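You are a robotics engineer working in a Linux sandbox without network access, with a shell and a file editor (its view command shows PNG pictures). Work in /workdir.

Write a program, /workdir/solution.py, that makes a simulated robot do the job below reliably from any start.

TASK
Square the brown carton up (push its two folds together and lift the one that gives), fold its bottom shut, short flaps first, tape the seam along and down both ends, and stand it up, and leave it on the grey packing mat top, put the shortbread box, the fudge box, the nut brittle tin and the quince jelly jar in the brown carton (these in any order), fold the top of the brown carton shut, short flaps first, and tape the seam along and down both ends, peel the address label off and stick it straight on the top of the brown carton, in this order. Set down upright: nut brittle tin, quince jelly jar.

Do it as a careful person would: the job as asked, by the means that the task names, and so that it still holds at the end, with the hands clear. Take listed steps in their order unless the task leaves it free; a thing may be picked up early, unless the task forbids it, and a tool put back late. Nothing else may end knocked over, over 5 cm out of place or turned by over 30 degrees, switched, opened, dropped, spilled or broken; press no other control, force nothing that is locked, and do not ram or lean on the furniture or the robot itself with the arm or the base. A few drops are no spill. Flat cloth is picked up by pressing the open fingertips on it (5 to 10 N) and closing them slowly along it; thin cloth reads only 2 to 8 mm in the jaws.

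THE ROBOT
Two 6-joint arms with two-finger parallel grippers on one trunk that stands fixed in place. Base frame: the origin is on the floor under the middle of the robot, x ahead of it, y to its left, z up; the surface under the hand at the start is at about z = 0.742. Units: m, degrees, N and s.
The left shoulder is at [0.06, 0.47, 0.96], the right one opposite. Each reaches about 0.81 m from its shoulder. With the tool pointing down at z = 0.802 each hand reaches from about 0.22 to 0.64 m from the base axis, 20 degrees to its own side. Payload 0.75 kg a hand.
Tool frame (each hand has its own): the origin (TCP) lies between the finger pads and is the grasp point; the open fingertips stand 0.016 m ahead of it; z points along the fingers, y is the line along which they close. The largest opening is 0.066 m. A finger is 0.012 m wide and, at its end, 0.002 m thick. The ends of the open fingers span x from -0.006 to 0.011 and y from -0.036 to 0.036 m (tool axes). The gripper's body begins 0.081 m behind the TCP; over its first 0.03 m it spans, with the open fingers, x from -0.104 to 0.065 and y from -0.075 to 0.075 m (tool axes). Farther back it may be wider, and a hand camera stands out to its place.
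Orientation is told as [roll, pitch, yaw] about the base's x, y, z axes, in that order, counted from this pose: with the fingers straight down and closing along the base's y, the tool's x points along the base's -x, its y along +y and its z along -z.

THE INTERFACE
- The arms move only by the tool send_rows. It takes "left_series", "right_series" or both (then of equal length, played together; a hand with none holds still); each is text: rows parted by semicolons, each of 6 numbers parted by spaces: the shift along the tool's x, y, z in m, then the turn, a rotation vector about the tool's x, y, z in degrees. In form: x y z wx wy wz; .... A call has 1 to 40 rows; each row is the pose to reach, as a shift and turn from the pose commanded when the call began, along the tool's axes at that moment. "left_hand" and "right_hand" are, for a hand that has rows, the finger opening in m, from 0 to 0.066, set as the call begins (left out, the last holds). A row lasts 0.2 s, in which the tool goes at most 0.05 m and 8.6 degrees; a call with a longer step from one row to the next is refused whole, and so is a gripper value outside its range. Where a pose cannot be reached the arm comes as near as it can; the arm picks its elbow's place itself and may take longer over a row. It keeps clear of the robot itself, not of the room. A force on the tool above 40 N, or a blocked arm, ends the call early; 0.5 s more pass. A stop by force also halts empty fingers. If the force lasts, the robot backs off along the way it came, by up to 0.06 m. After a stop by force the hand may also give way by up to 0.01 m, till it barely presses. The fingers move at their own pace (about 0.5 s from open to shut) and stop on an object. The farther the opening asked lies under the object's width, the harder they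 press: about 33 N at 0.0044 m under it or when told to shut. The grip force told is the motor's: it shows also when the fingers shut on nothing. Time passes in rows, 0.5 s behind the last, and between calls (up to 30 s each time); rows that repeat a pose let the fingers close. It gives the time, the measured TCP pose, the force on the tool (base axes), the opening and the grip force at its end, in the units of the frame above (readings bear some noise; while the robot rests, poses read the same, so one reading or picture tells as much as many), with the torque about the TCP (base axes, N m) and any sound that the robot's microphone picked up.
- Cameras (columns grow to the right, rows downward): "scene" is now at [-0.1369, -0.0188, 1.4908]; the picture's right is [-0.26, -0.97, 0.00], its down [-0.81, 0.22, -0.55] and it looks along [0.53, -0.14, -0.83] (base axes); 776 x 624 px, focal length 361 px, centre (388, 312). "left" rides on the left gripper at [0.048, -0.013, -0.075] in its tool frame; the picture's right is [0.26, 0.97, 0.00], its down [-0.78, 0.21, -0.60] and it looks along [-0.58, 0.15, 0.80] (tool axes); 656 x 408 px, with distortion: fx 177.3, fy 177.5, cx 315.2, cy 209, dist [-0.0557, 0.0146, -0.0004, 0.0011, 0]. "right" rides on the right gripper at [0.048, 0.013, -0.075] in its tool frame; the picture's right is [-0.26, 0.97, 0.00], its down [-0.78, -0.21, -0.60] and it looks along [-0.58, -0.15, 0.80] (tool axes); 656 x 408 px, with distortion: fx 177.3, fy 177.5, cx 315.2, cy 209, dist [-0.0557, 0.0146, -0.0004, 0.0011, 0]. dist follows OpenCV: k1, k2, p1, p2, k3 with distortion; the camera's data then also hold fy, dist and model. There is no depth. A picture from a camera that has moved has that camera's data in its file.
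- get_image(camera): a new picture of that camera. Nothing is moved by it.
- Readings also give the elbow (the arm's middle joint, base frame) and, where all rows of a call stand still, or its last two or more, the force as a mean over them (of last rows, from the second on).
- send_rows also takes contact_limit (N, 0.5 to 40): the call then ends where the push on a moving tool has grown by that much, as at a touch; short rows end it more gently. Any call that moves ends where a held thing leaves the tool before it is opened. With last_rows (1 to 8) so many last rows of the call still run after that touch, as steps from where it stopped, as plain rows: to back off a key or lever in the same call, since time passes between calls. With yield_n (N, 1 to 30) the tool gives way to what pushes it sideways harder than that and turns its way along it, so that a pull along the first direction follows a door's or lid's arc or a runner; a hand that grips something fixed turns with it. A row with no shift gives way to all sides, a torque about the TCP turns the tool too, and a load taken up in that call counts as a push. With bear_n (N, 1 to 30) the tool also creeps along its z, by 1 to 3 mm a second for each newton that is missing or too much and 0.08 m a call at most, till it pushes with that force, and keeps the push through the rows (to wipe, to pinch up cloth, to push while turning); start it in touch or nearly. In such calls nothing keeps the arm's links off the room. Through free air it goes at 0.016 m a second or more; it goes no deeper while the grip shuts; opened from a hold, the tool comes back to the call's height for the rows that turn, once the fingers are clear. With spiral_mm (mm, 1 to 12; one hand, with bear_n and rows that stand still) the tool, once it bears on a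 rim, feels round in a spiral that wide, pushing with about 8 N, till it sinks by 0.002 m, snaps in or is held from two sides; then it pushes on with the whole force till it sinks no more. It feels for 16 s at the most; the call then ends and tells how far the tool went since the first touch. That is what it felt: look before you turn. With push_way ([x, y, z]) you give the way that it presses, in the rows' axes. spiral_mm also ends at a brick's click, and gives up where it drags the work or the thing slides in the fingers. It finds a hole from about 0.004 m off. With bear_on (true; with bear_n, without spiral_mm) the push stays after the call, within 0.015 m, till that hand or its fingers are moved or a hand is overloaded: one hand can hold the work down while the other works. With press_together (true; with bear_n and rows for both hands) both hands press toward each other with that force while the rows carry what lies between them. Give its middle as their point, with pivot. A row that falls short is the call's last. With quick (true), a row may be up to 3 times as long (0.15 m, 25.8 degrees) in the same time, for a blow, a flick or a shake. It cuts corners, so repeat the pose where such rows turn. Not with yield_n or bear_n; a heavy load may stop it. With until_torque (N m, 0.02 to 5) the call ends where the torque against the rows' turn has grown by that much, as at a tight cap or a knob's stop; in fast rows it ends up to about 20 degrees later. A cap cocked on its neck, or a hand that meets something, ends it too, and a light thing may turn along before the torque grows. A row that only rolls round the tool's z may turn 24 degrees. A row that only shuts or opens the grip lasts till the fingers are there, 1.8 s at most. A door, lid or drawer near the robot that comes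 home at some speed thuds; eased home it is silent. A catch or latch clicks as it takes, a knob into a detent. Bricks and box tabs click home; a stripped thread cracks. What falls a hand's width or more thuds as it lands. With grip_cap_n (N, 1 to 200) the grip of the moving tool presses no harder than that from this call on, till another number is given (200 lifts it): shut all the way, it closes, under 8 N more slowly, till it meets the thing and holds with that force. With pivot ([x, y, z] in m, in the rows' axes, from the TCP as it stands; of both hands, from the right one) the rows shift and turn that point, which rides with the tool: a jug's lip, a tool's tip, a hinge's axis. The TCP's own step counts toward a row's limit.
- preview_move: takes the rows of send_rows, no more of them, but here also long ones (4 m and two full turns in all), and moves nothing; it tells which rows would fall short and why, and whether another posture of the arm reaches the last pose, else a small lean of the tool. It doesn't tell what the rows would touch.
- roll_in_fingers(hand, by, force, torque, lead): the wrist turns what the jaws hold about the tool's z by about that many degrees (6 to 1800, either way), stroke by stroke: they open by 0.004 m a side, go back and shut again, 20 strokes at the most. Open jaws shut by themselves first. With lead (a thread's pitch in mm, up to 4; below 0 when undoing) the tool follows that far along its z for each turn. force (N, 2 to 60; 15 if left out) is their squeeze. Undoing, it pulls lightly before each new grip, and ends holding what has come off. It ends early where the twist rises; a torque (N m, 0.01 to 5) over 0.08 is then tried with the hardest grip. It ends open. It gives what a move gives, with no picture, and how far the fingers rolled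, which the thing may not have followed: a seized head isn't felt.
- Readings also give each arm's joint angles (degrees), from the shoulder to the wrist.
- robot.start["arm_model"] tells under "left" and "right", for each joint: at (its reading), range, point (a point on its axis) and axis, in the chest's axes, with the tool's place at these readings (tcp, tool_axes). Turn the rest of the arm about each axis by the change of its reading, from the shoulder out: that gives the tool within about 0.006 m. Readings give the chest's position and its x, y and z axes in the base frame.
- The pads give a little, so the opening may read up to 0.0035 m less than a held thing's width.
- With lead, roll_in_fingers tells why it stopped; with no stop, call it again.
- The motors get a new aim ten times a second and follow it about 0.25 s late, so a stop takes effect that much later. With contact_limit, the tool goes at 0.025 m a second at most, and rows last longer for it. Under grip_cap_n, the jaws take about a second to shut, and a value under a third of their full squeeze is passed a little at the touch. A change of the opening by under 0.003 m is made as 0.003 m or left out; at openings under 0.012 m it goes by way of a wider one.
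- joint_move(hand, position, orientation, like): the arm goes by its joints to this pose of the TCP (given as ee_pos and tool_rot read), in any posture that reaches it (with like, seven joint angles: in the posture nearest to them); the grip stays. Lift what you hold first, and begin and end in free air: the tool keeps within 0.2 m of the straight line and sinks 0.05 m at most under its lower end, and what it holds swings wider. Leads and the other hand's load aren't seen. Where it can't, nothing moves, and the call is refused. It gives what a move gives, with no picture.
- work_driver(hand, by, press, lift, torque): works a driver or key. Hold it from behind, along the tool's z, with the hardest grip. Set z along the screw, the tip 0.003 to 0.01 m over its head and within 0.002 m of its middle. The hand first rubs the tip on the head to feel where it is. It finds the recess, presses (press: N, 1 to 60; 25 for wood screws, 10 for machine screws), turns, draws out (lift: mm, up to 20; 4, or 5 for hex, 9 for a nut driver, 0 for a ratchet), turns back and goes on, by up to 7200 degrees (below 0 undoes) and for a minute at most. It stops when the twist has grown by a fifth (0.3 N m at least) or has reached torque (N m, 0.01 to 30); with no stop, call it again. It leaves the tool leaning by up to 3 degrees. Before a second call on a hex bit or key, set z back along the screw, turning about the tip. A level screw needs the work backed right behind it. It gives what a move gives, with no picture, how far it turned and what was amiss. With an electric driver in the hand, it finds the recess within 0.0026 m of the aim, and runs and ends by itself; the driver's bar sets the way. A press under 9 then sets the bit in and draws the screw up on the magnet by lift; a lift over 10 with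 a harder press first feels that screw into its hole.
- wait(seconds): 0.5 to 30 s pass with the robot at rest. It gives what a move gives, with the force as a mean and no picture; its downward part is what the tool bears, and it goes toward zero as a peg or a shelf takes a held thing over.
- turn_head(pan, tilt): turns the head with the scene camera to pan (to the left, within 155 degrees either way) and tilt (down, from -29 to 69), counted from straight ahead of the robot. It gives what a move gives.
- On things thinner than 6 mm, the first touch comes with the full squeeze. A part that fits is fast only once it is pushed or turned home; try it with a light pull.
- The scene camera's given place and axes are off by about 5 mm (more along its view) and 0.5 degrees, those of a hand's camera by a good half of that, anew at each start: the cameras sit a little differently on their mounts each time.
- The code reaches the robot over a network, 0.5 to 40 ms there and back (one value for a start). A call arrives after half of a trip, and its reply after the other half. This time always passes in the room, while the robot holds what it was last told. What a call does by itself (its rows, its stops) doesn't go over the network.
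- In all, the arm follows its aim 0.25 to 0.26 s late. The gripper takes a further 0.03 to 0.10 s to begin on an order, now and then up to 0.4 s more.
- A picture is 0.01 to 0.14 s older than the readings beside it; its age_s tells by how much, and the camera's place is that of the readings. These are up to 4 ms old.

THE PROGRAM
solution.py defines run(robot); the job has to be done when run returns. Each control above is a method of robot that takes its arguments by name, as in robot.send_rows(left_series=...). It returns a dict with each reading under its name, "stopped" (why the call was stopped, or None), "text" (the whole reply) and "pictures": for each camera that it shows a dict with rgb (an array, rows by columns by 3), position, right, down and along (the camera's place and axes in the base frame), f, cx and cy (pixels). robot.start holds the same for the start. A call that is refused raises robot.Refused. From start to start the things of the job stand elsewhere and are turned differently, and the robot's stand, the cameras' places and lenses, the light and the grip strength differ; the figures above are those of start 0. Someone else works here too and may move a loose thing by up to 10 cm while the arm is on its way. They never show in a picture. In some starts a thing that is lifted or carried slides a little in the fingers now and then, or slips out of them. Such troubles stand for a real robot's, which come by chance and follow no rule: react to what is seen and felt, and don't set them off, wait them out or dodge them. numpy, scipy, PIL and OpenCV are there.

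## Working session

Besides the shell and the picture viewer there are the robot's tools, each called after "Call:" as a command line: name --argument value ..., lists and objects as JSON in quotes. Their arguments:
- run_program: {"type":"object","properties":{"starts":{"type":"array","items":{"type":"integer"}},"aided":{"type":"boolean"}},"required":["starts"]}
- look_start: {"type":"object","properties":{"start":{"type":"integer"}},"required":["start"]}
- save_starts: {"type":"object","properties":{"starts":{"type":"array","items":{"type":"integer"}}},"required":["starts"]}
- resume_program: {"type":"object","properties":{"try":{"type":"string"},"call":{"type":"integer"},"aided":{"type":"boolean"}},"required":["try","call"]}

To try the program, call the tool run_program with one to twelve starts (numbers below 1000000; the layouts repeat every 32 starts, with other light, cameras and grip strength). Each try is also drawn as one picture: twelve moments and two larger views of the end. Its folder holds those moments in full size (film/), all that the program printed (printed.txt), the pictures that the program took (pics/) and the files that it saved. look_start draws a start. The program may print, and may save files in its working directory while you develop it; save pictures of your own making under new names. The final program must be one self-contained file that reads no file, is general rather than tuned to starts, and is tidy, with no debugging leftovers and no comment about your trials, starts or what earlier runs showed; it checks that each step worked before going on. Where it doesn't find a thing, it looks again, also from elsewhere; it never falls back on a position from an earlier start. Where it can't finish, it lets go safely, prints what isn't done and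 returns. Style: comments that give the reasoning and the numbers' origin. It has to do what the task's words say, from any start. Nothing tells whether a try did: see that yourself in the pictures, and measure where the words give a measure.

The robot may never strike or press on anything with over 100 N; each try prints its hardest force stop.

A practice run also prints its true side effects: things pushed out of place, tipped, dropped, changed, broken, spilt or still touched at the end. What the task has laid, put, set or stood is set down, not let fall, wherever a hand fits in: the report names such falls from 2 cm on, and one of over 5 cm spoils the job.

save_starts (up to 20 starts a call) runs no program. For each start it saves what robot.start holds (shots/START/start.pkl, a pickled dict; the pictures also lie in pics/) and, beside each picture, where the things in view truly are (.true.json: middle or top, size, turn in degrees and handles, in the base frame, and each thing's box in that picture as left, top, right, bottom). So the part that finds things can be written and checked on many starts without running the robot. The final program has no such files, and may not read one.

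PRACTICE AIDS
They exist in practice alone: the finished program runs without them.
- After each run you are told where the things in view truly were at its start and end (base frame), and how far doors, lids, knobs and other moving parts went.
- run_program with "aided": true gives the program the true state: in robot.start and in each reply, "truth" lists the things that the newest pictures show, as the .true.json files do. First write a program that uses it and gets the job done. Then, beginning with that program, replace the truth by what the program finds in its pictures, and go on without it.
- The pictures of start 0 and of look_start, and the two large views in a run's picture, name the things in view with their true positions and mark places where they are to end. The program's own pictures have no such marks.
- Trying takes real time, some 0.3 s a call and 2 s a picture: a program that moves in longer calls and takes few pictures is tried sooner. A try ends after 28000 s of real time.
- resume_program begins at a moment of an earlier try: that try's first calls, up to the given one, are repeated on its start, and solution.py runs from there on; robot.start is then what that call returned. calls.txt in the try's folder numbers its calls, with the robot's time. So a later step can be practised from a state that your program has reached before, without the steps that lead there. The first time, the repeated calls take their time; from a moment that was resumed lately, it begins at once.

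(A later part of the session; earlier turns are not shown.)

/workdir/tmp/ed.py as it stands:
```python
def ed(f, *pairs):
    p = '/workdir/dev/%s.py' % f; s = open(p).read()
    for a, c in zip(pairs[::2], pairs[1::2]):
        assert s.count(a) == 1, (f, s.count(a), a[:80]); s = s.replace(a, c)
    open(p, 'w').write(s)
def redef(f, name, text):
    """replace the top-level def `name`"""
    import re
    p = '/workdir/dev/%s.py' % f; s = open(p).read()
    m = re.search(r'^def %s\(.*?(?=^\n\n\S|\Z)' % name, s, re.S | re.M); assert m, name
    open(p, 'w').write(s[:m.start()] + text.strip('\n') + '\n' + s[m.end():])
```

Call:
run_program --starts '[0,1,3,5,10,15]' --aided true

```text
start 0: the program ran to its end; ended at 357 s after 218 calls; force stops 0; side effects: parcel is still touched; parcel left is still touched; parcel back bottom is still touched; parcel right bottom is still touched; picture: runs/069_start0/film.png
truly, at the start (base frame, m): grey packing mat top top [0.41, -0.16, 0.741], turned -90.0 degrees; shortbread box middle [0.318, 0.209, 0.76], turned 125.0 degrees; brown carton inside top [0.365, -0.085, 0.82], turned -90.0 degrees; fudge box middle [0.305, 0.105, 0.758], turned 4.0 degrees; nut brittle tin middle [0.406, 0.071, 0.772], turned 165.0 degrees; quince jelly jar middle [0.45, 0.231, 0.769], turned -153.0 degrees; address label middle [0.53, 0.15, 0.815], turned -90.0 degrees; brown carton left bottom flap middle [0.325, -0.05, 0.75], turned to 0.0 degrees (shut 90.0, open 0.0); brown carton front bottom flap middle [0.321, -0.085, 0.743], turned to 0.0 degrees (shut 90.0, open 0.0); brown carton left wall middle [0.41, -0.05, 0.75], turned to 2.0 degrees (shut 90.0, open 0.0); brown carton back bottom flap middle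 [0.321, -0.235, 0.752], turned to 0.0 degrees (shut 90.0, open 0.0); brown carton back wall middle [0.41, -0.235, 0.752], turned to 178.0 degrees (shut 90.0, open 0.0); brown carton left top flap middle [0.495, -0.05, 0.75], turned to 0.0 degrees (shut 90.0, open 0.0); brown carton front top flap middle [0.499, -0.085, 0.743], turned to 0.0 degrees (shut 90.0, open 0.0); brown carton back top flap middle [0.499, -0.235, 0.752], turned to 0.0 degrees (shut 90.0, open 0.0); label feeder middle [0.556, 0.15, 0.777], turned -90.0 degrees
truly, at the end (base frame, m): brown carton middle [0.396, -0.076, 0.868], turned -68.0 degrees; grey packing mat top top [0.41, -0.16, 0.741], turned -90.0 degrees; shortbread box middle [0.318, 0.209, 0.76], turned 125.0 degrees; brown carton inside top [0.468, -0.047, 0.913], turned -68.0 degrees; fudge box middle [0.305, 0.105, 0.758], turned 4.0 degrees; nut brittle tin middle [0.402, 0.102, 0.771], turned 173.0 degrees; quince jelly jar middle [0.45, 0.231, 0.769], turned -153.0 degrees; address label middle [0.53, 0.15, 0.815], turned -90.0 degrees; brown carton left wall middle [0.416, -0.019, 0.868], turned to 28.3 degrees (shut 90.0, open 0.0); brown carton right wall middle [0.495, -0.227, 0.868], turned to 28.3 degrees (shut 90.0, open 0.0); brown carton back wall middle [0.514, -0.171, 0.868], turned to 151.7 degrees (shut 90.0, open 0.0); brown carton right bottom flap middle [0.494, -0.227, 0.953], turned to -0.0 degrees (shut 90.0, open 0.0); brown carton left bottom flap middle [0.416, -0.019, 0.953], turned to -0.2 degrees (shut 90.0, open 0.0); brown carton front bottom flap middle [0.397, -0.075, 0.957], turned to 0.7 degrees (shut 90.0, open 0.0); brown carton back bottom flap middle [0.513, -0.171, 0.957], turned to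 1.6 degrees (shut 90.0, open 0.0); brown carton left top flap middle [0.416, -0.02, 0.783], turned to 0.5 degrees (shut 90.0, open 0.0)
truly, parts that move: brown carton left bottom flap turns from 90 (shut) to 0 (open) degrees: 0 at the start, -1 to 0.1 on the way, -0.2 at the end; brown carton front bottom flap turns from 90 (shut) to 0 (open) degrees: 0 at the start, 0 to 0.8 on the way, 0.7 at the end; brown carton left wall turns from 90 (shut) to 0 (open) degrees: 2 at the start, 2 to 106.4 on the way, 28.3 at the end; brown carton back bottom flap turns from 90 (shut) to 0 (open) degrees: 0 at the start, -8.3 to 1.9 on the way, 1.6 at the end; brown carton back wall turns from 90 (shut) to 0 (open) degrees: 178 at the start, 73.6 to 178 on the way, 151.7 at the end; brown carton left top flap turns from 90 (shut) to 0 (open) degrees: 0 at the start, 0 to 0.6 on the way, 0.5 at the end; brown carton front top flap turns from 90 (shut) to 0 (open) degrees: 0 at the start, -0.7 to 2.7 on the way, 0.5 at the end; brown carton back top flap turns from 90 (shut) to 0 (open) degrees: 0 at the start, -0.1 to 0.8 on the way, -0.1 at the end
Could not square it: stopped in row 3 (right hand): the arm was blocked; the commanded pose is now the measured one.
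Could not square it: the carton is not square.
Could not square it: the carton is not square.
Could not square it: stopped in row 4 (right hand): the arm was blocked; the commanded pose is now the measured one.

start 1: the program ran to its end; ended at 257 s after 149 calls; force stops 0; side effects: parcel back bottom is still touched; parcel right bottom is still touched; picture: runs/069_start1/film.png
truly, at the start (base frame, m): grey packing mat top top [0.51, -0.21, 0.741], turned -90.0 degrees; shortbread box middle [0.509, 0.157, 0.76], turned -5.0 degrees; brown carton inside top [0.471, -0.161, 0.82], turned -96.0 degrees; fudge box middle [0.42, 0.076, 0.758], turned -5.0 degrees; nut brittle tin middle [0.52, 0.049, 0.771], turned -85.0 degrees; quince jelly jar middle [0.325, -0.032, 0.769], turned 73.0 degrees; address label middle [0.64, 0.149, 0.815], turned -93.0 degrees; brown carton back wall middle [0.5, -0.315, 0.752], turned to 178.0 degrees (shut 90.0, open 0.0); brown carton back bottom flap middle [0.411, -0.306, 0.752], turned to 0.0 degrees (shut 90.0, open 0.0); brown carton back top flap middle [0.588, -0.324, 0.752], turned to 0.0 degrees (shut 90.0, open 0.0); brown carton front bottom flap middle [0.427, -0.157, 0.743], turned to 0.0 degrees (shut 90.0, open 0.0); brown carton left wall middle [0.518, -0.131, 0.75], turned to 2.0 degrees (shut 90.0, open 0.0); brown carton left bottom flap middle [0.434, -0.122, 0.75], turned to 0.0 degrees (shut 90.0, open 0.0); brown carton left top flap middle [0.603, -0.14, 0.75], turned to 0.0 degrees (shut 90.0, open 0.0); red tape gun middle [0.567, -0.555, 0.769], turned 15.0 degrees
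truly, at the end (base frame, m): brown carton middle [0.36, -0.356, 0.889], turned 173.0 degrees; grey packing mat top top [0.51, -0.21, 0.741], turned -90.0 degrees; shortbread box middle [0.509, 0.157, 0.76], turned -5.0 degrees; brown carton inside top [0.391, -0.406, 0.955], turned 173.0 degrees; fudge box middle [0.42, 0.076, 0.758], turned -5.0 degrees; nut brittle tin middle [0.52, 0.065, 0.771], turned -82.0 degrees; quince jelly jar middle [0.373, 0.189, 0.769], turned 94.0 degrees; address label middle [0.64, 0.149, 0.815], turned -93.0 degrees; brown carton right bottom flap middle [0.3, -0.375, 1.047], turned to 6.6 degrees (shut 90.0, open 0.0); brown carton right wall middle [0.255, -0.409, 0.984], turned to 74.6 degrees (shut 90.0, open 0.0); brown carton back bottom flap middle [0.387, -0.449, 1.038], turned to -1.1 degrees (shut 90.0, open 0.0); brown carton back wall middle [0.344, -0.486, 0.969], turned to 105.4 degrees (shut 90.0, open 0.0); brown carton right top flap middle [0.214, -0.445, 0.918], turned to 0.0 degrees (shut 90.0, open 0.0); brown carton back top flap middle [0.302, -0.523, 0.901], turned to 0.0 degrees (shut 90.0, open 0.0); brown carton front bottom flap middle [0.403, -0.319, 0.957], turned to 0.9 degrees (shut 90.0, open 0.0); brown carton left bottom flap middle [0.491, -0.397, 0.94], turned to -1.1 degrees (shut 90.0, open 0.0)
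truly, parts that move: brown carton back wall turns from 90 (shut) to 0 (open) degrees: 178 at the start, 89.9 to 178 on the way, 105.4 at the end; brown carton back bottom flap turns from 90 (shut) to 0 (open) degrees: 0 at the start, -1.8 to 0 on the way, -1.1 at the end; brown carton back top flap turns from 90 (shut) to 0 (open) degrees: 0 at the start, 0 to 0 on the way, 0 at the end; brown carton front bottom flap turns from 90 (shut) to 0 (open) degrees: 0 at the start, -0.1 to 1.2 on the way, 0.9 at the end; brown carton left wall turns from 90 (shut) to 0 (open) degrees: 2 at the start, 2 to 90.1 on the way, 84.3 at the end; brown carton left bottom flap turns from 90 (shut) to 0 (open) degrees: 0 at the start, -1.5 to 0.1 on the way, -1.1 at the end; brown carton left top flap turns from 90 (shut) to 0 (open) degrees: 0 at the start, -0.1 to 0 on the way, -0.1 at the end; brown carton right bottom flap turns from 90 (shut) to 0 (open) degrees: -0 at the start, -2.1 to 20.2 on the way, 6.6 at the end
Could not stand it bottom up: there is no place from which to go on with the carton.
Could not stand it bottom up: there is no place from which to go on with the carton.
Could not stand it bottom up: there is no place from which to go on with the carton.
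Could not stand it bottom up: there is no place from which to go on with the carton.

start 3: the program ran to its end; ended at 572 s after 366 calls; force stops 2, the hardest at 40 N; side effects: parcel gun is still touched; picture: runs/069_start3/film.png
truly, at the start (base frame, m): grey packing mat top top [0.46, -0.11, 0.741], turned -90.0 degrees; shortbread box middle [0.375, 0.25, 0.76], turned -2.0 degrees; brown carton inside top [0.415, -0.035, 0.82], turned -90.0 degrees; fudge box middle [0.316, 0.156, 0.758], turned 25.0 degrees; nut brittle tin middle [0.424, 0.127, 0.771], turned -161.0 degrees; quince jelly jar middle [0.48, 0.274, 0.769], turned -54.0 degrees; address label middle [0.58, 0.2, 0.815], turned -90.0 degrees; brown carton front bottom flap middle [0.371, -0.035, 0.743], turned to 0.0 degrees (shut 90.0, open 0.0); brown carton left bottom flap middle [0.375, 0.0, 0.75], turned to 0.0 degrees (shut 90.0, open 0.0); brown carton back bottom flap middle [0.371, -0.185, 0.752], turned to 0.0 degrees (shut 90.0, open 0.0); brown carton left wall middle [0.46, 0.0, 0.75], turned to 2.0 degrees (shut 90.0, open 0.0); brown carton back wall middle [0.46, -0.185, 0.752], turned to 178.0 degrees (shut 90.0, open 0.0); label feeder middle [0.606, 0.2, 0.777], turned -90.0 degrees; brown carton left top flap middle [0.545, 0.0, 0.75], turned to 0.0 degrees (shut 90.0, open 0.0); brown carton front top flap middle [0.549, -0.035, 0.743], turned to 0.0 degrees (shut 90.0, open 0.0); brown carton back top flap middle [0.549, -0.185, 0.752], turned to 0.0 degrees (shut 90.0, open 0.0)
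truly, at the end (base frame, m): brown carton middle [0.422, -0.159, 0.868], turned -5.0 degrees; grey packing mat top top [0.46, -0.11, 0.741], turned -90.0 degrees; shortbread box middle [0.375, 0.25, 0.76], turned -2.0 degrees; brown carton inside top [0.429, -0.083, 0.913], turned -5.0 degrees; fudge box middle [0.316, 0.156, 0.758], turned 25.0 degrees; nut brittle tin middle [0.424, 0.127, 0.771], turned -161.0 degrees; quince jelly jar middle [0.48, 0.274, 0.769], turned -54.0 degrees; address label middle [0.58, 0.2, 0.815], turned -90.0 degrees; red tape gun middle [0.647, -0.187, 1.046], turned 157.0 degrees; brown carton right bottom flap middle [0.506, -0.088, 0.916], turned to 88.7 degrees (shut 90.0, open 0.0); brown carton front bottom flap middle [0.422, -0.16, 0.957], turned to -1.4 degrees (shut 90.0, open 0.0); brown carton right wall middle [0.544, -0.093, 0.868], turned to 87.4 degrees (shut 90.0, open 0.0); brown carton back bottom flap middle [0.439, -0.037, 0.943], turned to 51.2 degrees (shut 90.0, open 0.0); carton leaflet middle [0.789, -0.13, 0.873], turned -90.0 degrees; brown carton right top flap middle [0.544, -0.093, 0.783], turned to -0.2 degrees (shut 90.0, open 0.0); brown carton back wall middle [0.442, -0.007, 0.868], turned to 92.6 degrees (shut 90.0, open 0.0)
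truly, parts that move: brown carton front bottom flap turns from 90 (shut) to 0 (open) degrees: 0 at the start, -9.1 to 9.1 on the way, -1.4 at the end; brown carton left bottom flap turns from 90 (shut) to 0 (open) degrees: 0 at the start, -2.2 to 120.6 on the way, 85.1 at the end; brown carton back bottom flap turns from 90 (shut) to 0 (open) degrees: 0 at the start, -7.6 to 90 on the way, 51.2 at the end; brown carton left wall turns from 90 (shut) to 0 (open) degrees: 2 at the start, 2 to 135 on the way, 87.4 at the end; brown carton back wall turns from 90 (shut) to 0 (open) degrees: 178 at the start, 45 to 178 on the way, 92.6 at the end; brown carton left top flap turns from 90 (shut) to 0 (open) degrees: 0 at the start, 0 to 0 on the way, 0 at the end; brown carton front top flap turns from 90 (shut) to 0 (open) degrees: 0 at the start, -5.3 to 1.9 on the way, -1.6 at the end; brown carton back top flap turns from 90 (shut) to 0 (open) degrees: 0 at the start, -1.6 to 6 on the way, -0.1 at the end
Could not square it: stopped in row 3 (right hand): the arm was blocked; the commanded pose is now the measured one.
Could not square it: stopped in row 3 (right hand): the arm was blocked; the commanded pose is now the measured one.
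Could not shut and tape the bottom: stopped in row 18 (right hand): the force on the tool passed its limit at 40 N (the readings are from after the stop); the commanded pose is now the measured one.
Could not shut and tape the bottom: the right arm finds no way to [ 0.51  -0.431  1.019].
Could not shut and tape the bottom: the right arm finds no way to [ 0.28 -0.48  1.08].
Could not shut and tape the bottom: the right arm finds no way to [ 0.28 -0.48  1.08].

start 5: the program ran to its end; ended at 473 s after 286 calls; force stops 0; side effects: none; picture: runs/069_start5/film.png
truly, at the start (base frame, m): brown carton middle [0.388, -0.182, 0.743], turned -89.0 degrees; grey packing mat top top [0.41, -0.21, 0.741], turned -90.0 degrees; shortbread box middle [0.321, 0.166, 0.76], turned -1.0 degrees; brown carton inside top [0.344, -0.182, 0.82], turned -89.0 degrees; fudge box middle [0.301, 0.055, 0.758], turned 0.0 degrees; nut brittle tin middle [0.448, 0.05, 0.771], turned -94.0 degrees; quince jelly jar middle [0.452, 0.125, 0.769], turned 65.0 degrees; address label middle [0.625, 0.087, 0.815], turned -88.0 degrees; brown carton back wall middle [0.391, -0.331, 0.752], turned to 178.0 degrees (shut 90.0, open 0.0); brown carton back bottom flap middle [0.302, -0.333, 0.752], turned to 0.0 degrees (shut 90.0, open 0.0); brown carton back top flap middle [0.48, -0.33, 0.752], turned to 0.0 degrees (shut 90.0, open 0.0); brown carton left wall middle [0.387, -0.146, 0.75], turned to 2.0 degrees (shut 90.0, open 0.0); brown carton front bottom flap middle [0.299, -0.183, 0.743], turned to 0.0 degrees (shut 90.0, open 0.0); brown carton front top flap middle [0.477, -0.18, 0.743], turned to 0.0 degrees (shut 90.0, open 0.0); brown carton left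 bottom flap middle [0.303, -0.148, 0.75], turned to 0.0 degrees (shut 90.0, open 0.0); brown carton left top flap middle [0.472, -0.145, 0.75], turned to 0.0 degrees (shut 90.0, open 0.0)
truly, at the end (base frame, m): brown carton middle [0.431, -0.034, 0.916], turned -108.0 degrees; grey packing mat top top [0.41, -0.21, 0.741], turned -90.0 degrees; shortbread box middle [0.321, 0.166, 0.76], turned -1.0 degrees; brown carton inside top [0.509, -0.065, 0.947], turned -108.0 degrees; fudge box middle [0.301, 0.055, 0.758], turned 0.0 degrees; nut brittle tin middle [0.464, 0.069, 0.771], turned -91.0 degrees; quince jelly jar middle [0.452, 0.125, 0.769], turned 65.0 degrees; address label middle [0.625, 0.087, 0.815], turned -88.0 degrees; brown carton right bottom flap middle [0.445, -0.218, 0.964], turned to -0.9 degrees (shut 90.0, open 0.0); red tape gun middle [0.449, -0.517, 0.769], turned 6.0 degrees; brown carton right wall middle [0.436, -0.201, 0.882], turned to 49.1 degrees (shut 90.0, open 0.0); brown carton back bottom flap middle [0.521, -0.177, 0.968], turned to 1.3 degrees (shut 90.0, open 0.0); brown carton right top flap middle [0.426, -0.184, 0.799], turned to -0.1 degrees (shut 90.0, open 0.0); brown carton back wall middle [0.511, -0.16, 0.881], turned to 130.9 degrees (shut 90.0, open 0.0); yellow dot key middle [0.271, -0.805, 0.749], turned 0.0 degrees; blue dot key middle [0.33, -0.805, 0.749], turned 0.0 degrees
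truly, parts that move: brown carton back wall turns from 90 (shut) to 0 (open) degrees: 178 at the start, 73.5 to 178 on the way, 130.9 at the end; brown carton back bottom flap turns from 90 (shut) to 0 (open) degrees: 0 at the start, -8.4 to 3 on the way, 1.3 at the end; brown carton back top flap turns from 90 (shut) to 0 (open) degrees: 0 at the start, 0 to 0.9 on the way, 0.6 at the end; brown carton left wall turns from 90 (shut) to 0 (open) degrees: 2 at the start, 2 to 106.5 on the way, 49 at the end; brown carton front bottom flap turns from 90 (shut) to 0 (open) degrees: 0 at the start, -0.1 to 1.3 on the way, 0.8 at the end; brown carton front top flap turns from 90 (shut) to 0 (open) degrees: 0 at the start, -0.4 to 2.7 on the way, 0.3 at the end; brown carton left bottom flap turns from 90 (shut) to 0 (open) degrees: 0 at the start, -1.9 to 1.5 on the way, 0.6 at the end; brown carton left top flap turns from 90 (shut) to 0 (open) degrees: 0 at the start, 0 to 0.1 on the way, 0.1 at the end
Could not square it: stopped in row 3 (right hand): the arm was blocked; the commanded pose is now the measured one.
Could not square it: stopped in row 3 (right hand): the arm was blocked; the commanded pose is now the measured one.
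Could not square it: stopped in row 3 (right hand): the arm was blocked; the commanded pose is now the measured one.
Could not square it: the carton is not square.

start 10: the program ran to its end; ended at 360 s after 233 calls; force stops 0; side effects: parcel is still touched; parcel left is still touched; parcel left bottom is still touched; parcel back bottom is still touched; parcel right bottom is still touched; parcel front bottom is still touched; picture: runs/069_start10/film.png
truly, at the start (base frame, m): grey packing mat top top [0.41, -0.26, 0.741], turned -90.0 degrees; shortbread box middle [0.312, 0.126, 0.76], turned 4.0 degrees; brown carton inside top [0.399, -0.2, 0.82], turned -122.0 degrees; fudge box middle [0.33, 0.014, 0.758], turned -28.0 degrees; nut brittle tin middle [0.428, 0.003, 0.771], turned 180.0 degrees; quince jelly jar middle [0.428, 0.105, 0.769], turned -176.0 degrees; address label middle [0.551, 0.042, 0.815], turned -95.0 degrees; brown carton left wall middle [0.455, -0.194, 0.75], turned to 2.0 degrees (shut 90.0, open 0.0); brown carton back wall middle [0.356, -0.351, 0.752], turned to 178.0 degrees (shut 90.0, open 0.0); brown carton front bottom flap middle [0.361, -0.177, 0.743], turned to 0.0 degrees (shut 90.0, open 0.0); brown carton left bottom flap middle [0.383, -0.149, 0.75], turned to 0.0 degrees (shut 90.0, open 0.0); brown carton front top flap middle [0.511, -0.272, 0.743], turned to 0.0 degrees (shut 90.0, open 0.0); brown carton left top flap middle [0.527, -0.24, 0.75], turned to 0.0 degrees (shut 90.0, open 0.0); brown carton back bottom flap middle [0.281, -0.303, 0.752], turned to 0.0 degrees (shut 90.0, open 0.0); brown carton back top flap middle [0.431, -0.398, 0.752], turned to 0.0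 degrees (shut 90.0, open 0.0); label feeder middle [0.577, 0.04, 0.777], turned -95.0 degrees
truly, at the end (base frame, m): brown carton middle [0.436, -0.2, 0.867], turned -70.0 degrees; grey packing mat top top [0.41, -0.26, 0.741], turned -90.0 degrees; shortbread box middle [0.312, 0.126, 0.76], turned 4.0 degrees; brown carton inside top [0.503, -0.175, 0.919], turned -70.0 degrees; fudge box middle [0.33, 0.014, 0.758], turned -28.0 degrees; nut brittle tin middle [0.417, 0.008, 0.771], turned -179.0 degrees; quince jelly jar middle [0.428, 0.105, 0.769], turned -176.0 degrees; address label middle [0.551, 0.042, 0.815], turned -95.0 degrees; brown carton left wall middle [0.463, -0.135, 0.872], turned to 37.5 degrees (shut 90.0, open 0.0); brown carton right wall middle [0.538, -0.344, 0.872], turned to 37.5 degrees (shut 90.0, open 0.0); brown carton left bottom flap middle [0.454, -0.14, 0.957], turned to 3.4 degrees (shut 90.0, open 0.0); brown carton back wall middle [0.566, -0.279, 0.877], turned to 142.5 degrees (shut 90.0, open 0.0); brown carton right bottom flap middle [0.528, -0.35, 0.956], turned to -3.9 degrees (shut 90.0, open 0.0); brown carton front bottom flap middle [0.426, -0.204, 0.956], turned to -1.5 degrees (shut 90.0, open 0.0); brown carton back bottom flap middle [0.555, -0.283, 0.965], turned to 3.3 degrees (shut 90.0, open 0.0); brown carton right top flap middle [0.546, -0.342, 0.787], turned to -0.9 degrees (shut 90.0, open 0.0)
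truly, parts that move: brown carton left wall turns from 90 (shut) to 0 (open) degrees: 2 at the start, 2 to 106.4 on the way, 37.5 at the end; brown carton back wall turns from 90 (shut) to 0 (open) degrees: 178 at the start, 73.6 to 178 on the way, 142.5 at the end; brown carton front bottom flap turns from 90 (shut) to 0 (open) degrees: 0 at the start, -1.5 to 1.9 on the way, -1.5 at the end; brown carton left bottom flap turns from 90 (shut) to 0 (open) degrees: 0 at the start, -0.5 to 3.4 on the way, 3.4 at the end; brown carton front top flap turns from 90 (shut) to 0 (open) degrees: 0 at the start, -1 to 2.6 on the way, 1.1 at the end; brown carton left top flap turns from 90 (shut) to 0 (open) degrees: 0 at the start, -0.8 to 0 on the way, -0.8 at the end; brown carton back bottom flap turns from 90 (shut) to 0 (open) degrees: 0 at the start, -7.1 to 3.3 on the way, 3.3 at the end; brown carton back top flap turns from 90 (shut) to 0 (open) degrees: 0 at the start, 0 to 1.3 on the way, 1.2 at the end
Could not square it: stopped in row 3 (right hand): the arm was blocked; the commanded pose is now the measured one.
Could not square it: stopped in row 3 (right hand): the arm was blocked; the commanded pose is now the measured one.
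Could not square it: stopped in row 3 (right hand): the arm was blocked; the commanded pose is now the measured one.
Could not square it: stopped in row 3 (right hand): the arm was blocked; the commanded pose is now the measured one.

start 15: the program ran to its end; ended at 519 s after 320 calls; force stops 0; side effects: none; picture: runs/069_start15/film.png
truly, at the start (base frame, m): brown carton middle [0.433, -0.204, 0.743], turned -57.0 degrees; grey packing mat top top [0.46, -0.26, 0.741], turned -90.0 degrees; shortbread box middle [0.363, 0.082, 0.76], turned -4.0 degrees; brown carton inside top [0.396, -0.228, 0.82], turned -57.0 degrees; fudge box middle [0.309, -0.008, 0.758], turned 87.0 degrees; nut brittle tin middle [0.419, 0.001, 0.771], turned -136.0 degrees; quince jelly jar middle [0.478, 0.104, 0.769], turned -84.0 degrees; address label middle [0.562, 0.033, 0.815], turned -94.0 degrees; brown carton front bottom flap middle [0.359, -0.252, 0.743], turned to 0.0 degrees (shut 90.0, open 0.0); brown carton left bottom flap middle [0.343, -0.22, 0.75], turned to 0.0 degrees (shut 90.0, open 0.0); brown carton left wall middle [0.414, -0.174, 0.75], turned to 2.0 degrees (shut 90.0, open 0.0); brown carton back bottom flap middle [0.44, -0.378, 0.752], turned to 0.0 degrees (shut 90.0, open 0.0); brown carton back wall middle [0.515, -0.329, 0.752], turned to 178.0 degrees (shut 90.0, open 0.0); brown carton left top flap middle [0.486, -0.128, 0.75], turned to 0.0 degrees (shut 90.0, open 0.0); brown carton front top flap middle [0.508, -0.155, 0.743], turned to 0.0 degrees (shut 90.0, open 0.0); brown carton back top flap middle [0.589, -0.281, 0.752], turned to 0.0 degrees (shut 90.0, open 0.0)
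truly, at the end (base frame, m): brown carton middle [0.426, -0.038, 0.868], turned -107.0 degrees; grey packing mat top top [0.46, -0.26, 0.741], turned -90.0 degrees; shortbread box middle [0.363, 0.082, 0.76], turned -4.0 degrees; brown carton inside top [0.5, -0.06, 0.913], turned -107.0 degrees; fudge box middle [0.309, -0.008, 0.758], turned 87.0 degrees; nut brittle tin middle [0.387, 0.008, 0.771], turned -139.0 degrees; quince jelly jar middle [0.478, 0.104, 0.769], turned -84.0 degrees; address label middle [0.562, 0.033, 0.815], turned -94.0 degrees; brown carton right bottom flap middle [0.415, -0.217, 0.953], turned to -0.8 degrees (shut 90.0, open 0.0); brown carton right wall middle [0.415, -0.217, 0.868], turned to 32.2 degrees (shut 90.0, open 0.0); brown carton back bottom flap middle [0.47, -0.184, 0.957], turned to 1.2 degrees (shut 90.0, open 0.0); red tape gun middle [0.465, -0.586, 0.769], turned 3.0 degrees; brown carton back wall middle [0.471, -0.184, 0.868], turned to 147.8 degrees (shut 90.0, open 0.0); brown carton right top flap middle [0.415, -0.217, 0.783], turned to -0.5 degrees (shut 90.0, open 0.0)
truly, parts that move: brown carton front bottom flap turns from 90 (shut) to 0 (open) degrees: 0 at the start, -0.4 to 1.4 on the way, 0.8 at the end; brown carton left bottom flap turns from 90 (shut) to 0 (open) degrees: 0 at the start, -3.6 to 0.3 on the way, -0.4 at the end; brown carton left wall turns from 90 (shut) to 0 (open) degrees: 2 at the start, 2 to 108.2 on the way, 32.2 at the end; brown carton back bottom flap turns from 90 (shut) to 0 (open) degrees: 0 at the start, -8.2 to 2.4 on the way, 1.2 at the end; brown carton back wall turns from 90 (shut) to 0 (open) degrees: 178 at the start, 71.8 to 178 on the way, 147.8 at the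 end; brown carton left top flap turns from 90 (shut) to 0 (open) degrees: 0 at the start, 0 to 0 on the way, 0 at the end; brown carton front top flap turns from 90 (shut) to 0 (open) degrees: 0 at the start, -0.9 to 1.3 on the way, 0.1 at the end; brown carton back top flap turns from 90 (shut) to 0 (open) degrees: 0 at the start, -0.7 to 0.9 on the way, -0.7 at the end
Could not open the carton: the carton stays flat.
Could not open the carton: the carton stays flat.
Could not square it: stopped in row 3 (right hand): the arm was blocked; the commanded pose is now the measured one.
Could not square it: stopped in row 3 (right hand): the arm was blocked; the commanded pose is now the measured one.
Could not square it: the carton is not square.
Could not square it: the carton is not square.
```

```bash
cd /workdir; ./lg 0 'MARK 4' 22 | grep -v ' thing '; ./lg 3 'MARK 4' 200 | grep -v ' thing ' | head -120
```

```text
== runs/069_start0
=== MARK 4 square it call 107 t 155 real 259
PLACE room 18 nr 0 c[443 -154 867] yaw-105 zt0 sk58 f[1 0 3 2 0 0 0 0]
l push_a_fold room 20 [70] [40 13 102 -89 -33 75] 
r push_a_fold room 18 [60] [-5 22 82 56 99 -112] 
#110 SEE c[443 -157 867] yaw-104 zt0 sk61 f[1 0 6 -1 0 0 0 0] shown .23 err[4 -3 -1 -1 2] f[1 0 6 -1]
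#111 beside c[440 -152 868] yaw-103 zt0 sk59 f[0 0 1 -0 3 0 0 0] | l e[0 0 0] F[-3 4 2] w50 r e[1 0 1] F[6 -0 -3] w51
#113 at 58 c[445 -151 868] yaw-94 zt0 sk30 f[0 0 1 -0 3 0 0 0] | l e[1 0 0] F[2 0 -0] w25 r e[-1 2 -1] F[-1 -2 3] w26
#114 at 67 c[441 -143 869] yaw-86 zt1 sk20 f[0 0 1 -0 3 0 0 0] | l e[-2 -2 -3] F[3 -3 -2] w25 r e[-3 3 -3] F[-4 -1 2] w26
#115 at 76 c[444 -150 870] yaw-88 zt1 sk31 f[0 0 1 -0 3 0 0 0] | l e[1 0 -1] F[-3 6 0] w35 r e[-1 -1 -4] F[-4 -3 -0] w34
#116 at 85 c[444 -150 868] yaw-88 zt0 sk38 f[0 0 1 -0 3 0 0 0] | l e[1 -0 -8] F[-2 6 2] w50 r e[-1 1 -3] F[-3 -1 1] w50
#117 at 94 c[446 -153 868] yaw-86 zt0 sk38 f[0 0 1 -0 3 0 0 0] | l e[3 2 -9] F[-4 8 2] w50 r e[1 -6 -3] F[-7 -4 2] w50
#118 at 103 c[445 -153 868] yaw-81 zt0 sk32 f[0 0 1 -0 3 0 0 0] | l e[1 1 -10] F[-4 7 2] w50 r e[1 -6 -4] F[-5 -3 1] w50
#119 at 112 c[449 -156 868] yaw-79 zt0 sk32 f[0 0 1 -0 3 0 0 0] | l e[3 4 -10] F[-6 11 4] w51 r e[6 -16 -3] F[-3 -7 1] w50
#120 at 120 c[452 -158 868] yaw-77 zt0 sk30 f[0 0 1 -0 3 0 0 0] | l e[5 6 -11] F[-5 12 4] w51 r e[12 -27 -3] F[-2 -8 2] w50
#121 at 129 c[454 -165 868] yaw-75 zt0 sk30 f[0 0 2 -0 3 0 0 0] | l e[2 5 -12] F[-11 21 5] w51 r e[21 -42 -4] F[1 -15 1] w50
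STOP 122 stopped in row 3 (right hand): the arm was blocked; the commanded pose is now the measured one
STUCK 122 square it stopped in row 3 (right hand): the arm was blocked; the commanded pose is now the measured one
jump left 1 -.005 .000
#132 SEE c[458 -177 867] yaw-77 zt0 sk38 f[1 -1 5 2 0 0 0 0] shown .26 err[4 0 -1 -1 -0] f[1 -1 3 3]
== runs/069_start3
=== MARK 4 square it call 112 t 166 real 269
PLACE room 18 nr 0 c[447 -153 867] yaw-105 zt0 sk61 f[2 -1 1 -0 0 0 0 0]
l push_a_fold room 19 [70] [40 13 102 -88 -32 75] 
r push_a_fold room 18 [60] [-4 23 80 56 100 -111] 
#115 SEE c[447 -153 867] yaw-105 zt0 sk60 f[2 -1 1 -0 0 0 0 0] shown .26 err[3 -1 -1 -1 1] f[1 -1 0 -0]
#116 beside c[445 -155 868] yaw-104 zt0 sk60 f[0 0 1 -0 0 0 0 0] | l e[0 0 0] F[-3 4 1] w50 r e[0 1 1] F[8 0 -3] w51
#117 at 61 c[451 -156 868] yaw-103 zt0 sk55 f[0 0 1 -0 0 0 0 0] | l e[2 1 -0] F[-5 5 3] w30 r e[2 -4 1] F[3 -2 -3] w28
#118 at 70 c[453 -156 868] yaw-101 zt0 sk56 f[0 0 1 -0 0 0 0 0] | l e[6 6 0] F[6 -3 -3] w29 r e[4 -8 1] F[-6 -3 2] w28
#119 at 78 c[454 -159 868] yaw-100 zt0 sk62 f[0 0 1 -0 0 0 0 0] | l e[6 4 1] F[-5 8 1] w39 r e[4 -11 0] F[-6 -3 2] w39
#120 at 87 c[455 -159 868] yaw-96 zt0 sk55 f[0 0 1 -0 0 0 0 0] | l e[7 5 -1] F[-5 10 3] w51 r e[5 -14 -1] F[-6 -5 2] w51
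#121 at 95 c[458 -163 868] yaw-94 zt0 sk56 f[0 0 1 -0 0 0 0 0] | l e[9 7 -1] F[-6 12 3] w52 r e[9 -22 -1] F[-5 -6 3] w52
#122 at 104 c[461 -167 868] yaw-93 zt0 sk57 f[0 0 1 -0 0 0 0 0] | l e[10 9 -2] F[-8 18 5] w53 r e[14 -33 -1] F[-4 -10 2] w52
#123 at 112 c[465 -171 868] yaw-92 zt0 sk58 f[0 0 1 -0 0 0 0 0] | l e[12 10 -2] F[-11 21 8] w54 r e[19 -45 -1] F[0 -15 3] w53
#124 at 121 c[468 -178 868] yaw-91 zt0 sk60 f[0 0 1 -0 0 0 0 0] | l e[10 10 -2] F[-14 27 7] w55 r e[27 -58 -1] F[2 -17 3] w54
STOP 125 stopped in row 3 (right hand): the arm was blocked; the commanded pose is now the measured one
STUCK 125 square it stopped in row 3 (right hand): the arm was blocked; the commanded pose is now the measured one
jump left 1 -.015 -.010
#135 SEE c[475 -185 867] yaw-86 zt0 sk46 f[1 -1 3 2 0 0 0 0] shown .24 err[3 1 -1 -1 1] f[1 -1 3 2]
PLACE room 18 nr 1 c[450 -140 867] yaw-110 zt0 sk46 f[1 -1 3 2 0 0 0 0]
r carry_the_carton room 25 [1, 0, 1, 0] [27 15 69 0 96 67] 
#138 SEE c[475 -185 867] yaw-86 zt0 sk47 f[1 -1 3 2 0 0 0 0] shown .23 err[3 1 -1 -1 1] f[1 -1 3 2]
#139 astride c[473 -189 868] yaw-85 zt0 sk46 f[0 0 1 -0 0 0 0 0] | r e[1 -1 -1] F[1 -0 2] w50
#140 grip c[475 -188 868] yaw-85 zt0 sk46 f[0 0 1 -0 0 0 0 0] | r e[0 -1 -2] F[0 -0 6] w2
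#141 over c[462 -145 877] yaw-116 zt0 sk53 f[0 -5 1 -0 0 0 0 0] | r e[-0 -1 -1] F[2 0 -2] w2
#142 down c[461 -145 868] yaw-116 zt0 sk53 f[0 -1 1 -0 0 0 0 0] | r e[-1 -0 -1] F[-5 -4 -1] w2
#146 SEE c[461 -143 867] yaw-116 zt0 sk54 f[3 -1 3 0 0 0 0 0] shown .26 err[2 -1 -1 -0 2] f[2 -0 3 0]
r carry_the_carton room 25 [1, 0, 1, 0] [38 12 73 -0 94 100] 
#148 SEE c[460 -144 867] yaw-115 zt0 sk54 f[3 -1 3 -1 0 0 0 0] shown .26 err[1 -2 -1 0 1] f[2 -0 2 -0]
#149 astride c[461 -145 868] yaw-116 zt0 sk53 f[0 -0 1 -0 0 0 0 0] | r e[1 1 0] F[1 1 3] w51
#150 grip c[461 -144 868] yaw-116 zt0 sk53 f[0 -0 1 -0 0 0 0 0] | r e[1 -0 -1] F[-1 -0 5] w2
#151 over c[449 -141 875] yaw-109 zt0 sk54 f[0 -5 1 -0 0 0 0 0] | r e[0 -0 -1] F[4 4 -1] w2
#152 down c[450 -141 868] yaw-109 zt0 sk54 f[0 -0 1 -0 0 0 0 0] | r e[1 -1 0] F[-5 -4 -1] w2
#156 SEE c[449 -138 867] yaw-108 zt0 sk54 f[4 -1 2 0 0 0 0 0] shown .25 err[1 -0 -1 0 1] f[3 -0 2 0]
l push_a_fold room 19 [70] [33 16 98 -95 -45 76] 
r push_a_fold room 20 [60] [-5 16 90 58 93 -111] 
#159 SEE c[449 -139 867] yaw-108 zt0 sk54 f[4 0 2 -1 0 0 0 0] shown .25 err[1 -1 -1 0 1] f[3 1 1 -0]
#160 beside c[449 -140 868] yaw-109 zt0 sk54 f[0 -0 1 -0 0 0 0 0] | l e[-0 -1 -0] F[-4 4 2] w50 r e[1 0 0] F[7 0 -3] w51
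#161 at 54 c[453 -140 868] yaw-107 zt0 sk51 f[0 -0 1 -0 0 0 0 0] | l e[2 0 0] F[-4 5 2] w25 r e[2 -1 0] F[7 -2 0] w23
#162 at 64 c[455 -140 868] yaw-104 zt0 sk50 f[0 -0 1 -0 0 0 0 0] | l e[5 5 -0] F[6 -2 -3] w24 r e[3 -6 0] F[-6 -3 3] w23
#163 at 73 c[456 -142 868] yaw-104 zt0 sk58 f[0 -0 1 -0 0 0 0 0] | l e[6 6 0] F[4 1 -0] w31 r e[4 -9 -1] F[-6 -2 2] w32
#164 at 82 c[458 -142 868] yaw-99 zt0 sk52 f[0 -0 1 -0 0 0 0 0] | l e[9 6 1] F[-4 10 3] w47 r e[5 -10 -0] F[-3 -6 2] w46
#165 at 92 c[461 -145 868] yaw-98 zt0 sk56 f[0 -0 1 -0 0 0 0 0] | l e[12 7 1] F[-3 7 2] w52 r e[8 -17 -0] F[-5 -7 3] w52
#166 at 101 c[466 -148 868] yaw-96 zt0 sk57 f[0 -0 1 -0 0 0 0 0] | l e[15 11 0] F[-5 13 4] w52 r e[14 -27 -0] F[-3 -9 2] w52
#167 at 110 c[470 -152 868] yaw-95 zt0 sk58 f[0 -0 1 -0 0 0 0 0] | l e[17 14 0] F[-9 20 7] w54 r e[19 -39 -0] F[-2 -13 2] w53
#168 at 119 c[474 -159 868] yaw-94 zt0 sk59 f[0 -0 1 -0 0 0 0 0] | l e[17 15 -0] F[-13 25 8] w55 r e[26 -53 -0] F[2 -17 3] w54
STOP 169 stopped in row 3 (right hand): the arm was blocked; the commanded pose is now the measured one
STUCK 169 square it stopped in row 3 (right hand): the arm was blocked; the commanded pose is now the measured one
jump left 1 -.011 -.006
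#179 SEE c[478 -156 867] yaw-90 zt0 sk48 f[1 -1 5 3 0 0 0 0] shown .25 err[3 1 -1 -1 1] f[1 -1 4 3]
PLACE room 18 nr 1 c[450 -140 867] yaw-110 zt0 sk48 f[1 -1 5 3 0 0 0 0]
r carry_the_carton room 25 [1, 0, 1, 0] [31 16 66 0 96 73] 
#182 SEE c[479 -157 867] yaw-90 zt0 sk48 f[1 -1 5 3 0 0 0 0] shown .24 err[4 1 -1 -1 1] f[1 -1 4 3]
#183 astride c[476 -160 868] yaw-89 zt0 sk47 f[0 -0 1 -0 0 -0 1 0] | r e[0 1 -0] F[1 0 2] w50
#184 grip c[478 -160 868] yaw-89 zt0 sk47 f[0 -0 1 -0 0 -0 1 0] | r e[-0 0 -1] F[-0 -0 7] w2
#185 over c[460 -146 876] yaw-114 zt1 sk53 f[0 -5 1 -0 0 -0 1 0] | r e[1 -0 -2] F[6 5 -1] w2
#186 down c[458 -146 868] yaw-114 zt0 sk53 f[0 -1 1 -0 0 -0 1 0] | r e[-1 -1 -1] F[-6 -3 -2] w2
#190 SEE c[457 -145 867] yaw-113 zt0 sk54 f[4 -1 2 -1 0 0 0 0] shown .26 err[1 -2 -1 1 1] f[3 -0 1 -0]
l push_a_fold room 16 [70] [31 22 88 -100 -52 80] 
r push_a_fold room 23 [60] [-6 12 96 59 89 -111] 
#193 SEE c[457 -145 867] yaw-113 zt0 sk54 f[4 -1 2 -1 0 0 0 0] shown .26 err[1 -2 -1 1 1] f[3 -0 1 -1]
#194 beside c[458 -146 868] yaw-114 zt0 sk53 f[0 -1 1 -0 0 -0 1 0] | l e[-0 1 -0] F[-5 4 3] w50 r e[2 1 2] F[6 0 -3] w51
#195 at 54 c[461 -147 868] yaw-112 zt0 sk53 f[0 -1 1 -0 0 -0 1 0] | l e[2 1 -0] F[-5 4 1] w24 r e[2 0 2] F[4 -0 0] w24
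#196 at 63 c[463 -147 868] yaw-110 zt0 sk53 f[0 -1 1 -0 0 -0 1 0] | l e[6 6 -0] F[6 -2 -4] w24 r e[3 -4 2] F[-5 -0 2] w23
#197 at 73 c[465 -146 868] yaw-110 zt0 sk60 f[0 -1 1 -0 0 -0 1 0] | l e[8 7 -0] F[5 -1 -0] w31 r e[3 -7 -0] F[-6 -3 3] w31
#198 at 82 c[465 -148 868] yaw-108 zt0 sk64 f[0 -1 1 -0 0 -0 1 0] | l e[8 7 -0] F[5 1 -1] w45 r e[4 -9 -0] F[-6 -3 2] w46
#199 at 91 c[469 -149 868] yaw-107 zt0 sk66 f[0 -1 1 -0 0 -0 1 0] | l e[12 9 1] F[4 2 0] w52 r e[7 -15 -0] F[-4 -6 2] w51
#200 at 101 c[473 -152 868] yaw-106 zt0 sk69 f[0 -1 1 -0 0 -0 1 0] | l e[15 13 1] F[3 3 -0] w52 r e[11 -24 -0] F[-5 -8 2] w52
#201 at 110 c[476 -156 868] yaw-105 zt0 sk72 f[0 -1 1 -0 0 -0 1 0] | l e[17 15 1] F[-6 14 1] w53 r e[14 -34 -0] F[-4 -11 1] w54
#202 at 119 c[482 -161 868] yaw-107 zt0 sk78 f[0 -1 1 -0 0 -0 1 0] | l e[22 17 0] F[-7 18 6] w54 r e[20 -45 -0] F[-4 -13 2] w56
#204 at 129 c[459 -147 868] yaw-125 zt0 sk127 f[0 -1 1 -0 0 -0 1 0] | l e[6 4 -1] F[1 2 1] w49 r e[0 -5 -7] F[-8 -2 1] w50
#205 at 138 c[464 -148 868] yaw-130 zt0 sk135 f[0 -1 1 -0 0 -0 1 0] | l e[5 3 -7] F[-5 7 1] w49 r e[1 -5 -9] F[-9 -3 1] w50
#206 held c[464 -148 868] yaw-130 zt0 sk135 f[0 -1 1 -0 0 -0 1 0] | l e[6 2 -7] F[-3 4 2] w49 r e[1 -5 -9] F[-6 -4 1] w51
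#210 SEE c[475 -148 867] yaw-124 zt0 sk100 f[1 -1 3 -1 0 0 0 0] shown .25 err[2 -2 -1 -0 2] f[1 -0 2 -0]
=== MARK 5 fold the bottom's short flaps call 211 t 342 real 523
PLACE room 7 nr 1 c[460 -100 867] yaw-90 zt0 sk100 f[1 -1 3 -1 0 0 0 0]
r carry_the_carton room 25 [1, 0, 1, 0] [31 12 73 1 94 56] 
#213 SEE c[476 -148 867] yaw-125 zt0 sk100 f[1 -1 3 -1 0 0 0 0] shown .24 err[3 -2 -1 -0 2] f[1 -0 2 -1]
#214 astride c[475 -148 868] yaw-124 zt0 sk97 f[0 -1 1 -0 0 -0 1 0] | r e[0 0 1] F[1 1 3] w50
#215 grip c[473 -147 868] yaw-123 zt0 sk97 f[0 -1 1 -0 -0 -0 1 0] | r e[0 2 -1] F[-0 -1 5] w2
#216 over c[441 -106 874] yaw-80 zt1 sk90 f[0 -6 1 -0 -0 -0 1 0] | r e[0 0 -2] F[-7 -4 -3] w2
#217 down c[441 -105 868] yaw-79 zt0 sk89 f[0 -1 1 -0 -0 -0 1 0] | r e[1 -0 -1] F[-6 -4 -2] w2
#221 SEE c[443 -104 867] yaw-79 zt0 sk90 f[1 0 1 -1 0 0 0 0] shown .23 err[4 -1 -1 0 0] f[1 1 1 -0]
r carry_the_carton room 19 [0, 0, 1, 0] [48 24 53 1 103 128] 
#223 SEE c[443 -104 867] yaw-80 zt0 sk90 f[1 1 1 -1 0 0 0 0] shown .23 err[4 -2 -1 -0 0] f[1 2 -0 -1]
#224 astride c[441 -105 868] yaw-79 zt0 sk89 f[0 -1 1 -0 -0 -0 1 0] | r e[0 -0 1] F[1 1 3] w51
#225 grip c[446 -104 868] yaw-79 zt0 sk89 f[1 -1 1 -0 -0 -0 1 0] | r e[1 0 -1] F[0 2 6] w2
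#226 over c[463 -101 877] yaw-90 zt1 sk89 f[-2 -1 1 -0 -0 -0 1 0] | r e[-0 -1 -1] F[-5 -7 -4] w2
#227 down c[461 -99 868] yaw-89 zt0 sk89 f[1 -1 1 -0 -0 -0 1 0] | r e[-1 1 -0] F[-6 -6 -2] w2
#231 SEE c[462 -96 867] yaw-90 zt0 sk90 f[2 -1 2 -0 0 0 0 0] shown .28 err[3 -0 -1 -0 1] f[1 0 1 -0]
l fold_a_short_flap room 7 [40, 0, 180] [29 21 76 55 62 100] 
r fold_a_short_flap room 7 [40, 0, 180] [5 10 94 57 78 82] 
#234 SEE c[462 -97 867] yaw-90 zt0 sk90 f[2 -1 2 -1 0 0 0 0] shown .28 err[4 -1 -1 -1 1] f[1 0 1 -1]
#235 beside c[460 -98 868] yaw-89 zt0 sk89 f[1 -1 1 -0 -0 -0 1 0] | l e[-2 -0 0] F[-6 4 1] w40 r e[-0 -1 1] F[1 1 2] w40
#236 half c[458 -98 868] yaw-89 zt0 sk89 f[1 65 1 60 -0 -0 1 0] | l e[5 3 3] F[-5 6 4] w40 r e[3 -3 1] F[-4 -3 4] w40
#237 over c[456 -99 868] yaw-89 zt0 sk89 f[1 121 1 121 -0 -0 1 0] | l e[0 -3 9] F[9 -14 6] w39 r e[0 8 11] F[3 7 20] w41
#242 SEE c[459 -96 867] yaw-90 zt0 sk90 f[1 71 2 75 0 0 0 0] shown .31 err[4 -0 -1 -0 1] f[-0 2 1 -46]
=== MARK 6 shut and tape the bottom call 243 t 404 real 616
#246 recheck tape gun [512 -397 5] score .27 err[-2 1 0]
#250 grip c[457 -99 868] yaw-89 zt0 sk89 f[1 70 1 121 -0 -0 1 0] | r e[-1 1 -0] F[-1 0 7] w22
PLACE room 8 nr 1 c[450 -110 867] yaw-20 zt0 sk90 f[1 71 2 75 0 0 0 0]
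r carry_the_carton room 14 [0, 0, 1, 0] [49 32 41 0 108 139] 
#256 SEE c[459 -96 867] yaw-90 zt0 sk90 f[1 72 2 75 0 0 0 0] shown .31 err[4 -0 -1 -0 1] f[-0 2 1 6]
#257 astride c[457 -99 868] yaw-89 zt0 sk89 f[1 70 1 69 2 -0 1 0] | r e[1 1 1] F[1 1 2] w50
#258 grip c[462 -99 868] yaw-89 zt0 sk89 f[1 70 1 69 1 -0 1 0] | r e[1 0 -1] F[4 5 8] w2
#259 over c[453 -113 877] yaw-20 zt1 sk88 f[-2 70 1 69 1 -0 1 0] | r e[-0 -0 -2] F[-5 -4 -2] w2
#260 down c[455 -113 868] yaw-19 zt0 sk88 f[0 70 1 69 1 -0 1 0] | r e[1 -0 -0] F[-6 -6 -2] w2
#264 SEE c[454 -112 867] yaw-19 zt0 sk89 f[3 68 4 27 0 0 0 0] shown .28 err[2 -1 -1 1 1] f[2 -2 4 -42]
l fold_a_long_flap room 22 [20, 55, 180] [34 32 58 -131 -62 -68] 
r fold_a_long_flap room 27 [0, 55, 180] [14 -8 115 -122 -54 -85] 
l hold_both_flaps room 10 [35, 42, 0] [60 33 58 -6 47 9] 
r hold_both_short_flaps room 3 [10, 180] [38 23 61 5 87 147] 
#267 SEE c[454 -112 867] yaw-18 zt0 sk87 f[0 68 1 26 0 0 0 0] shown .27 err[2 -1 -1 2 -1] f[-0 -2 0 -44]
#270 wedge c[458 -111 868] yaw-19 zt0 sk87 f[-1 99 1 92 -2 -0 1 0] | l e[-1 -1 1] F[-6 4 -1] w0 r e[2 3 10] F[2 1 16] w59
#271 left c[457 -114 868] yaw-19 zt0 sk87 f[-1 99 33 93 0 -0 1 0] | l e[33 25 3] F[-3 11 6] w0 r e[2 0 9] F[-4 -4 17] w59
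#273 left c[431 -171 868] yaw-18 zt0 sk89 f[1 83 12 72 0 -0 -2 0] | l e[-4 3 -15] F[1 -1 2] w0 r e[1 -2 0] F[-5 -5 -4] w40
STOP 276 stopped in row 18 (right hand): the force on the tool passed its limit at 40 N (the readings are from after th
STUCK 276 shut and tape the bottom stopped in row 18 (right hand): the force on the tool passed its limit at 40 N (the readings are from after the stop); the commanded pose is now the m
#286 SEE c[438 -154 867] yaw-19 zt0 sk89 f[4 71 11 21 0 0 0 0] shown .30 err[2 1 -1 0 0] f[4 -1 -1 -51]
PLACE room 4 nr 0 c[438 -154 867] yaw-19 zt0 sk89 f[4 71 11 21 0 0 0 0]
```

```bash
cd /workdir && python3 tmp/V.py '069_start0/views/*stuck*' '069_start5/views/01[0-7]*stuck*'
```

```text
(no output)
```

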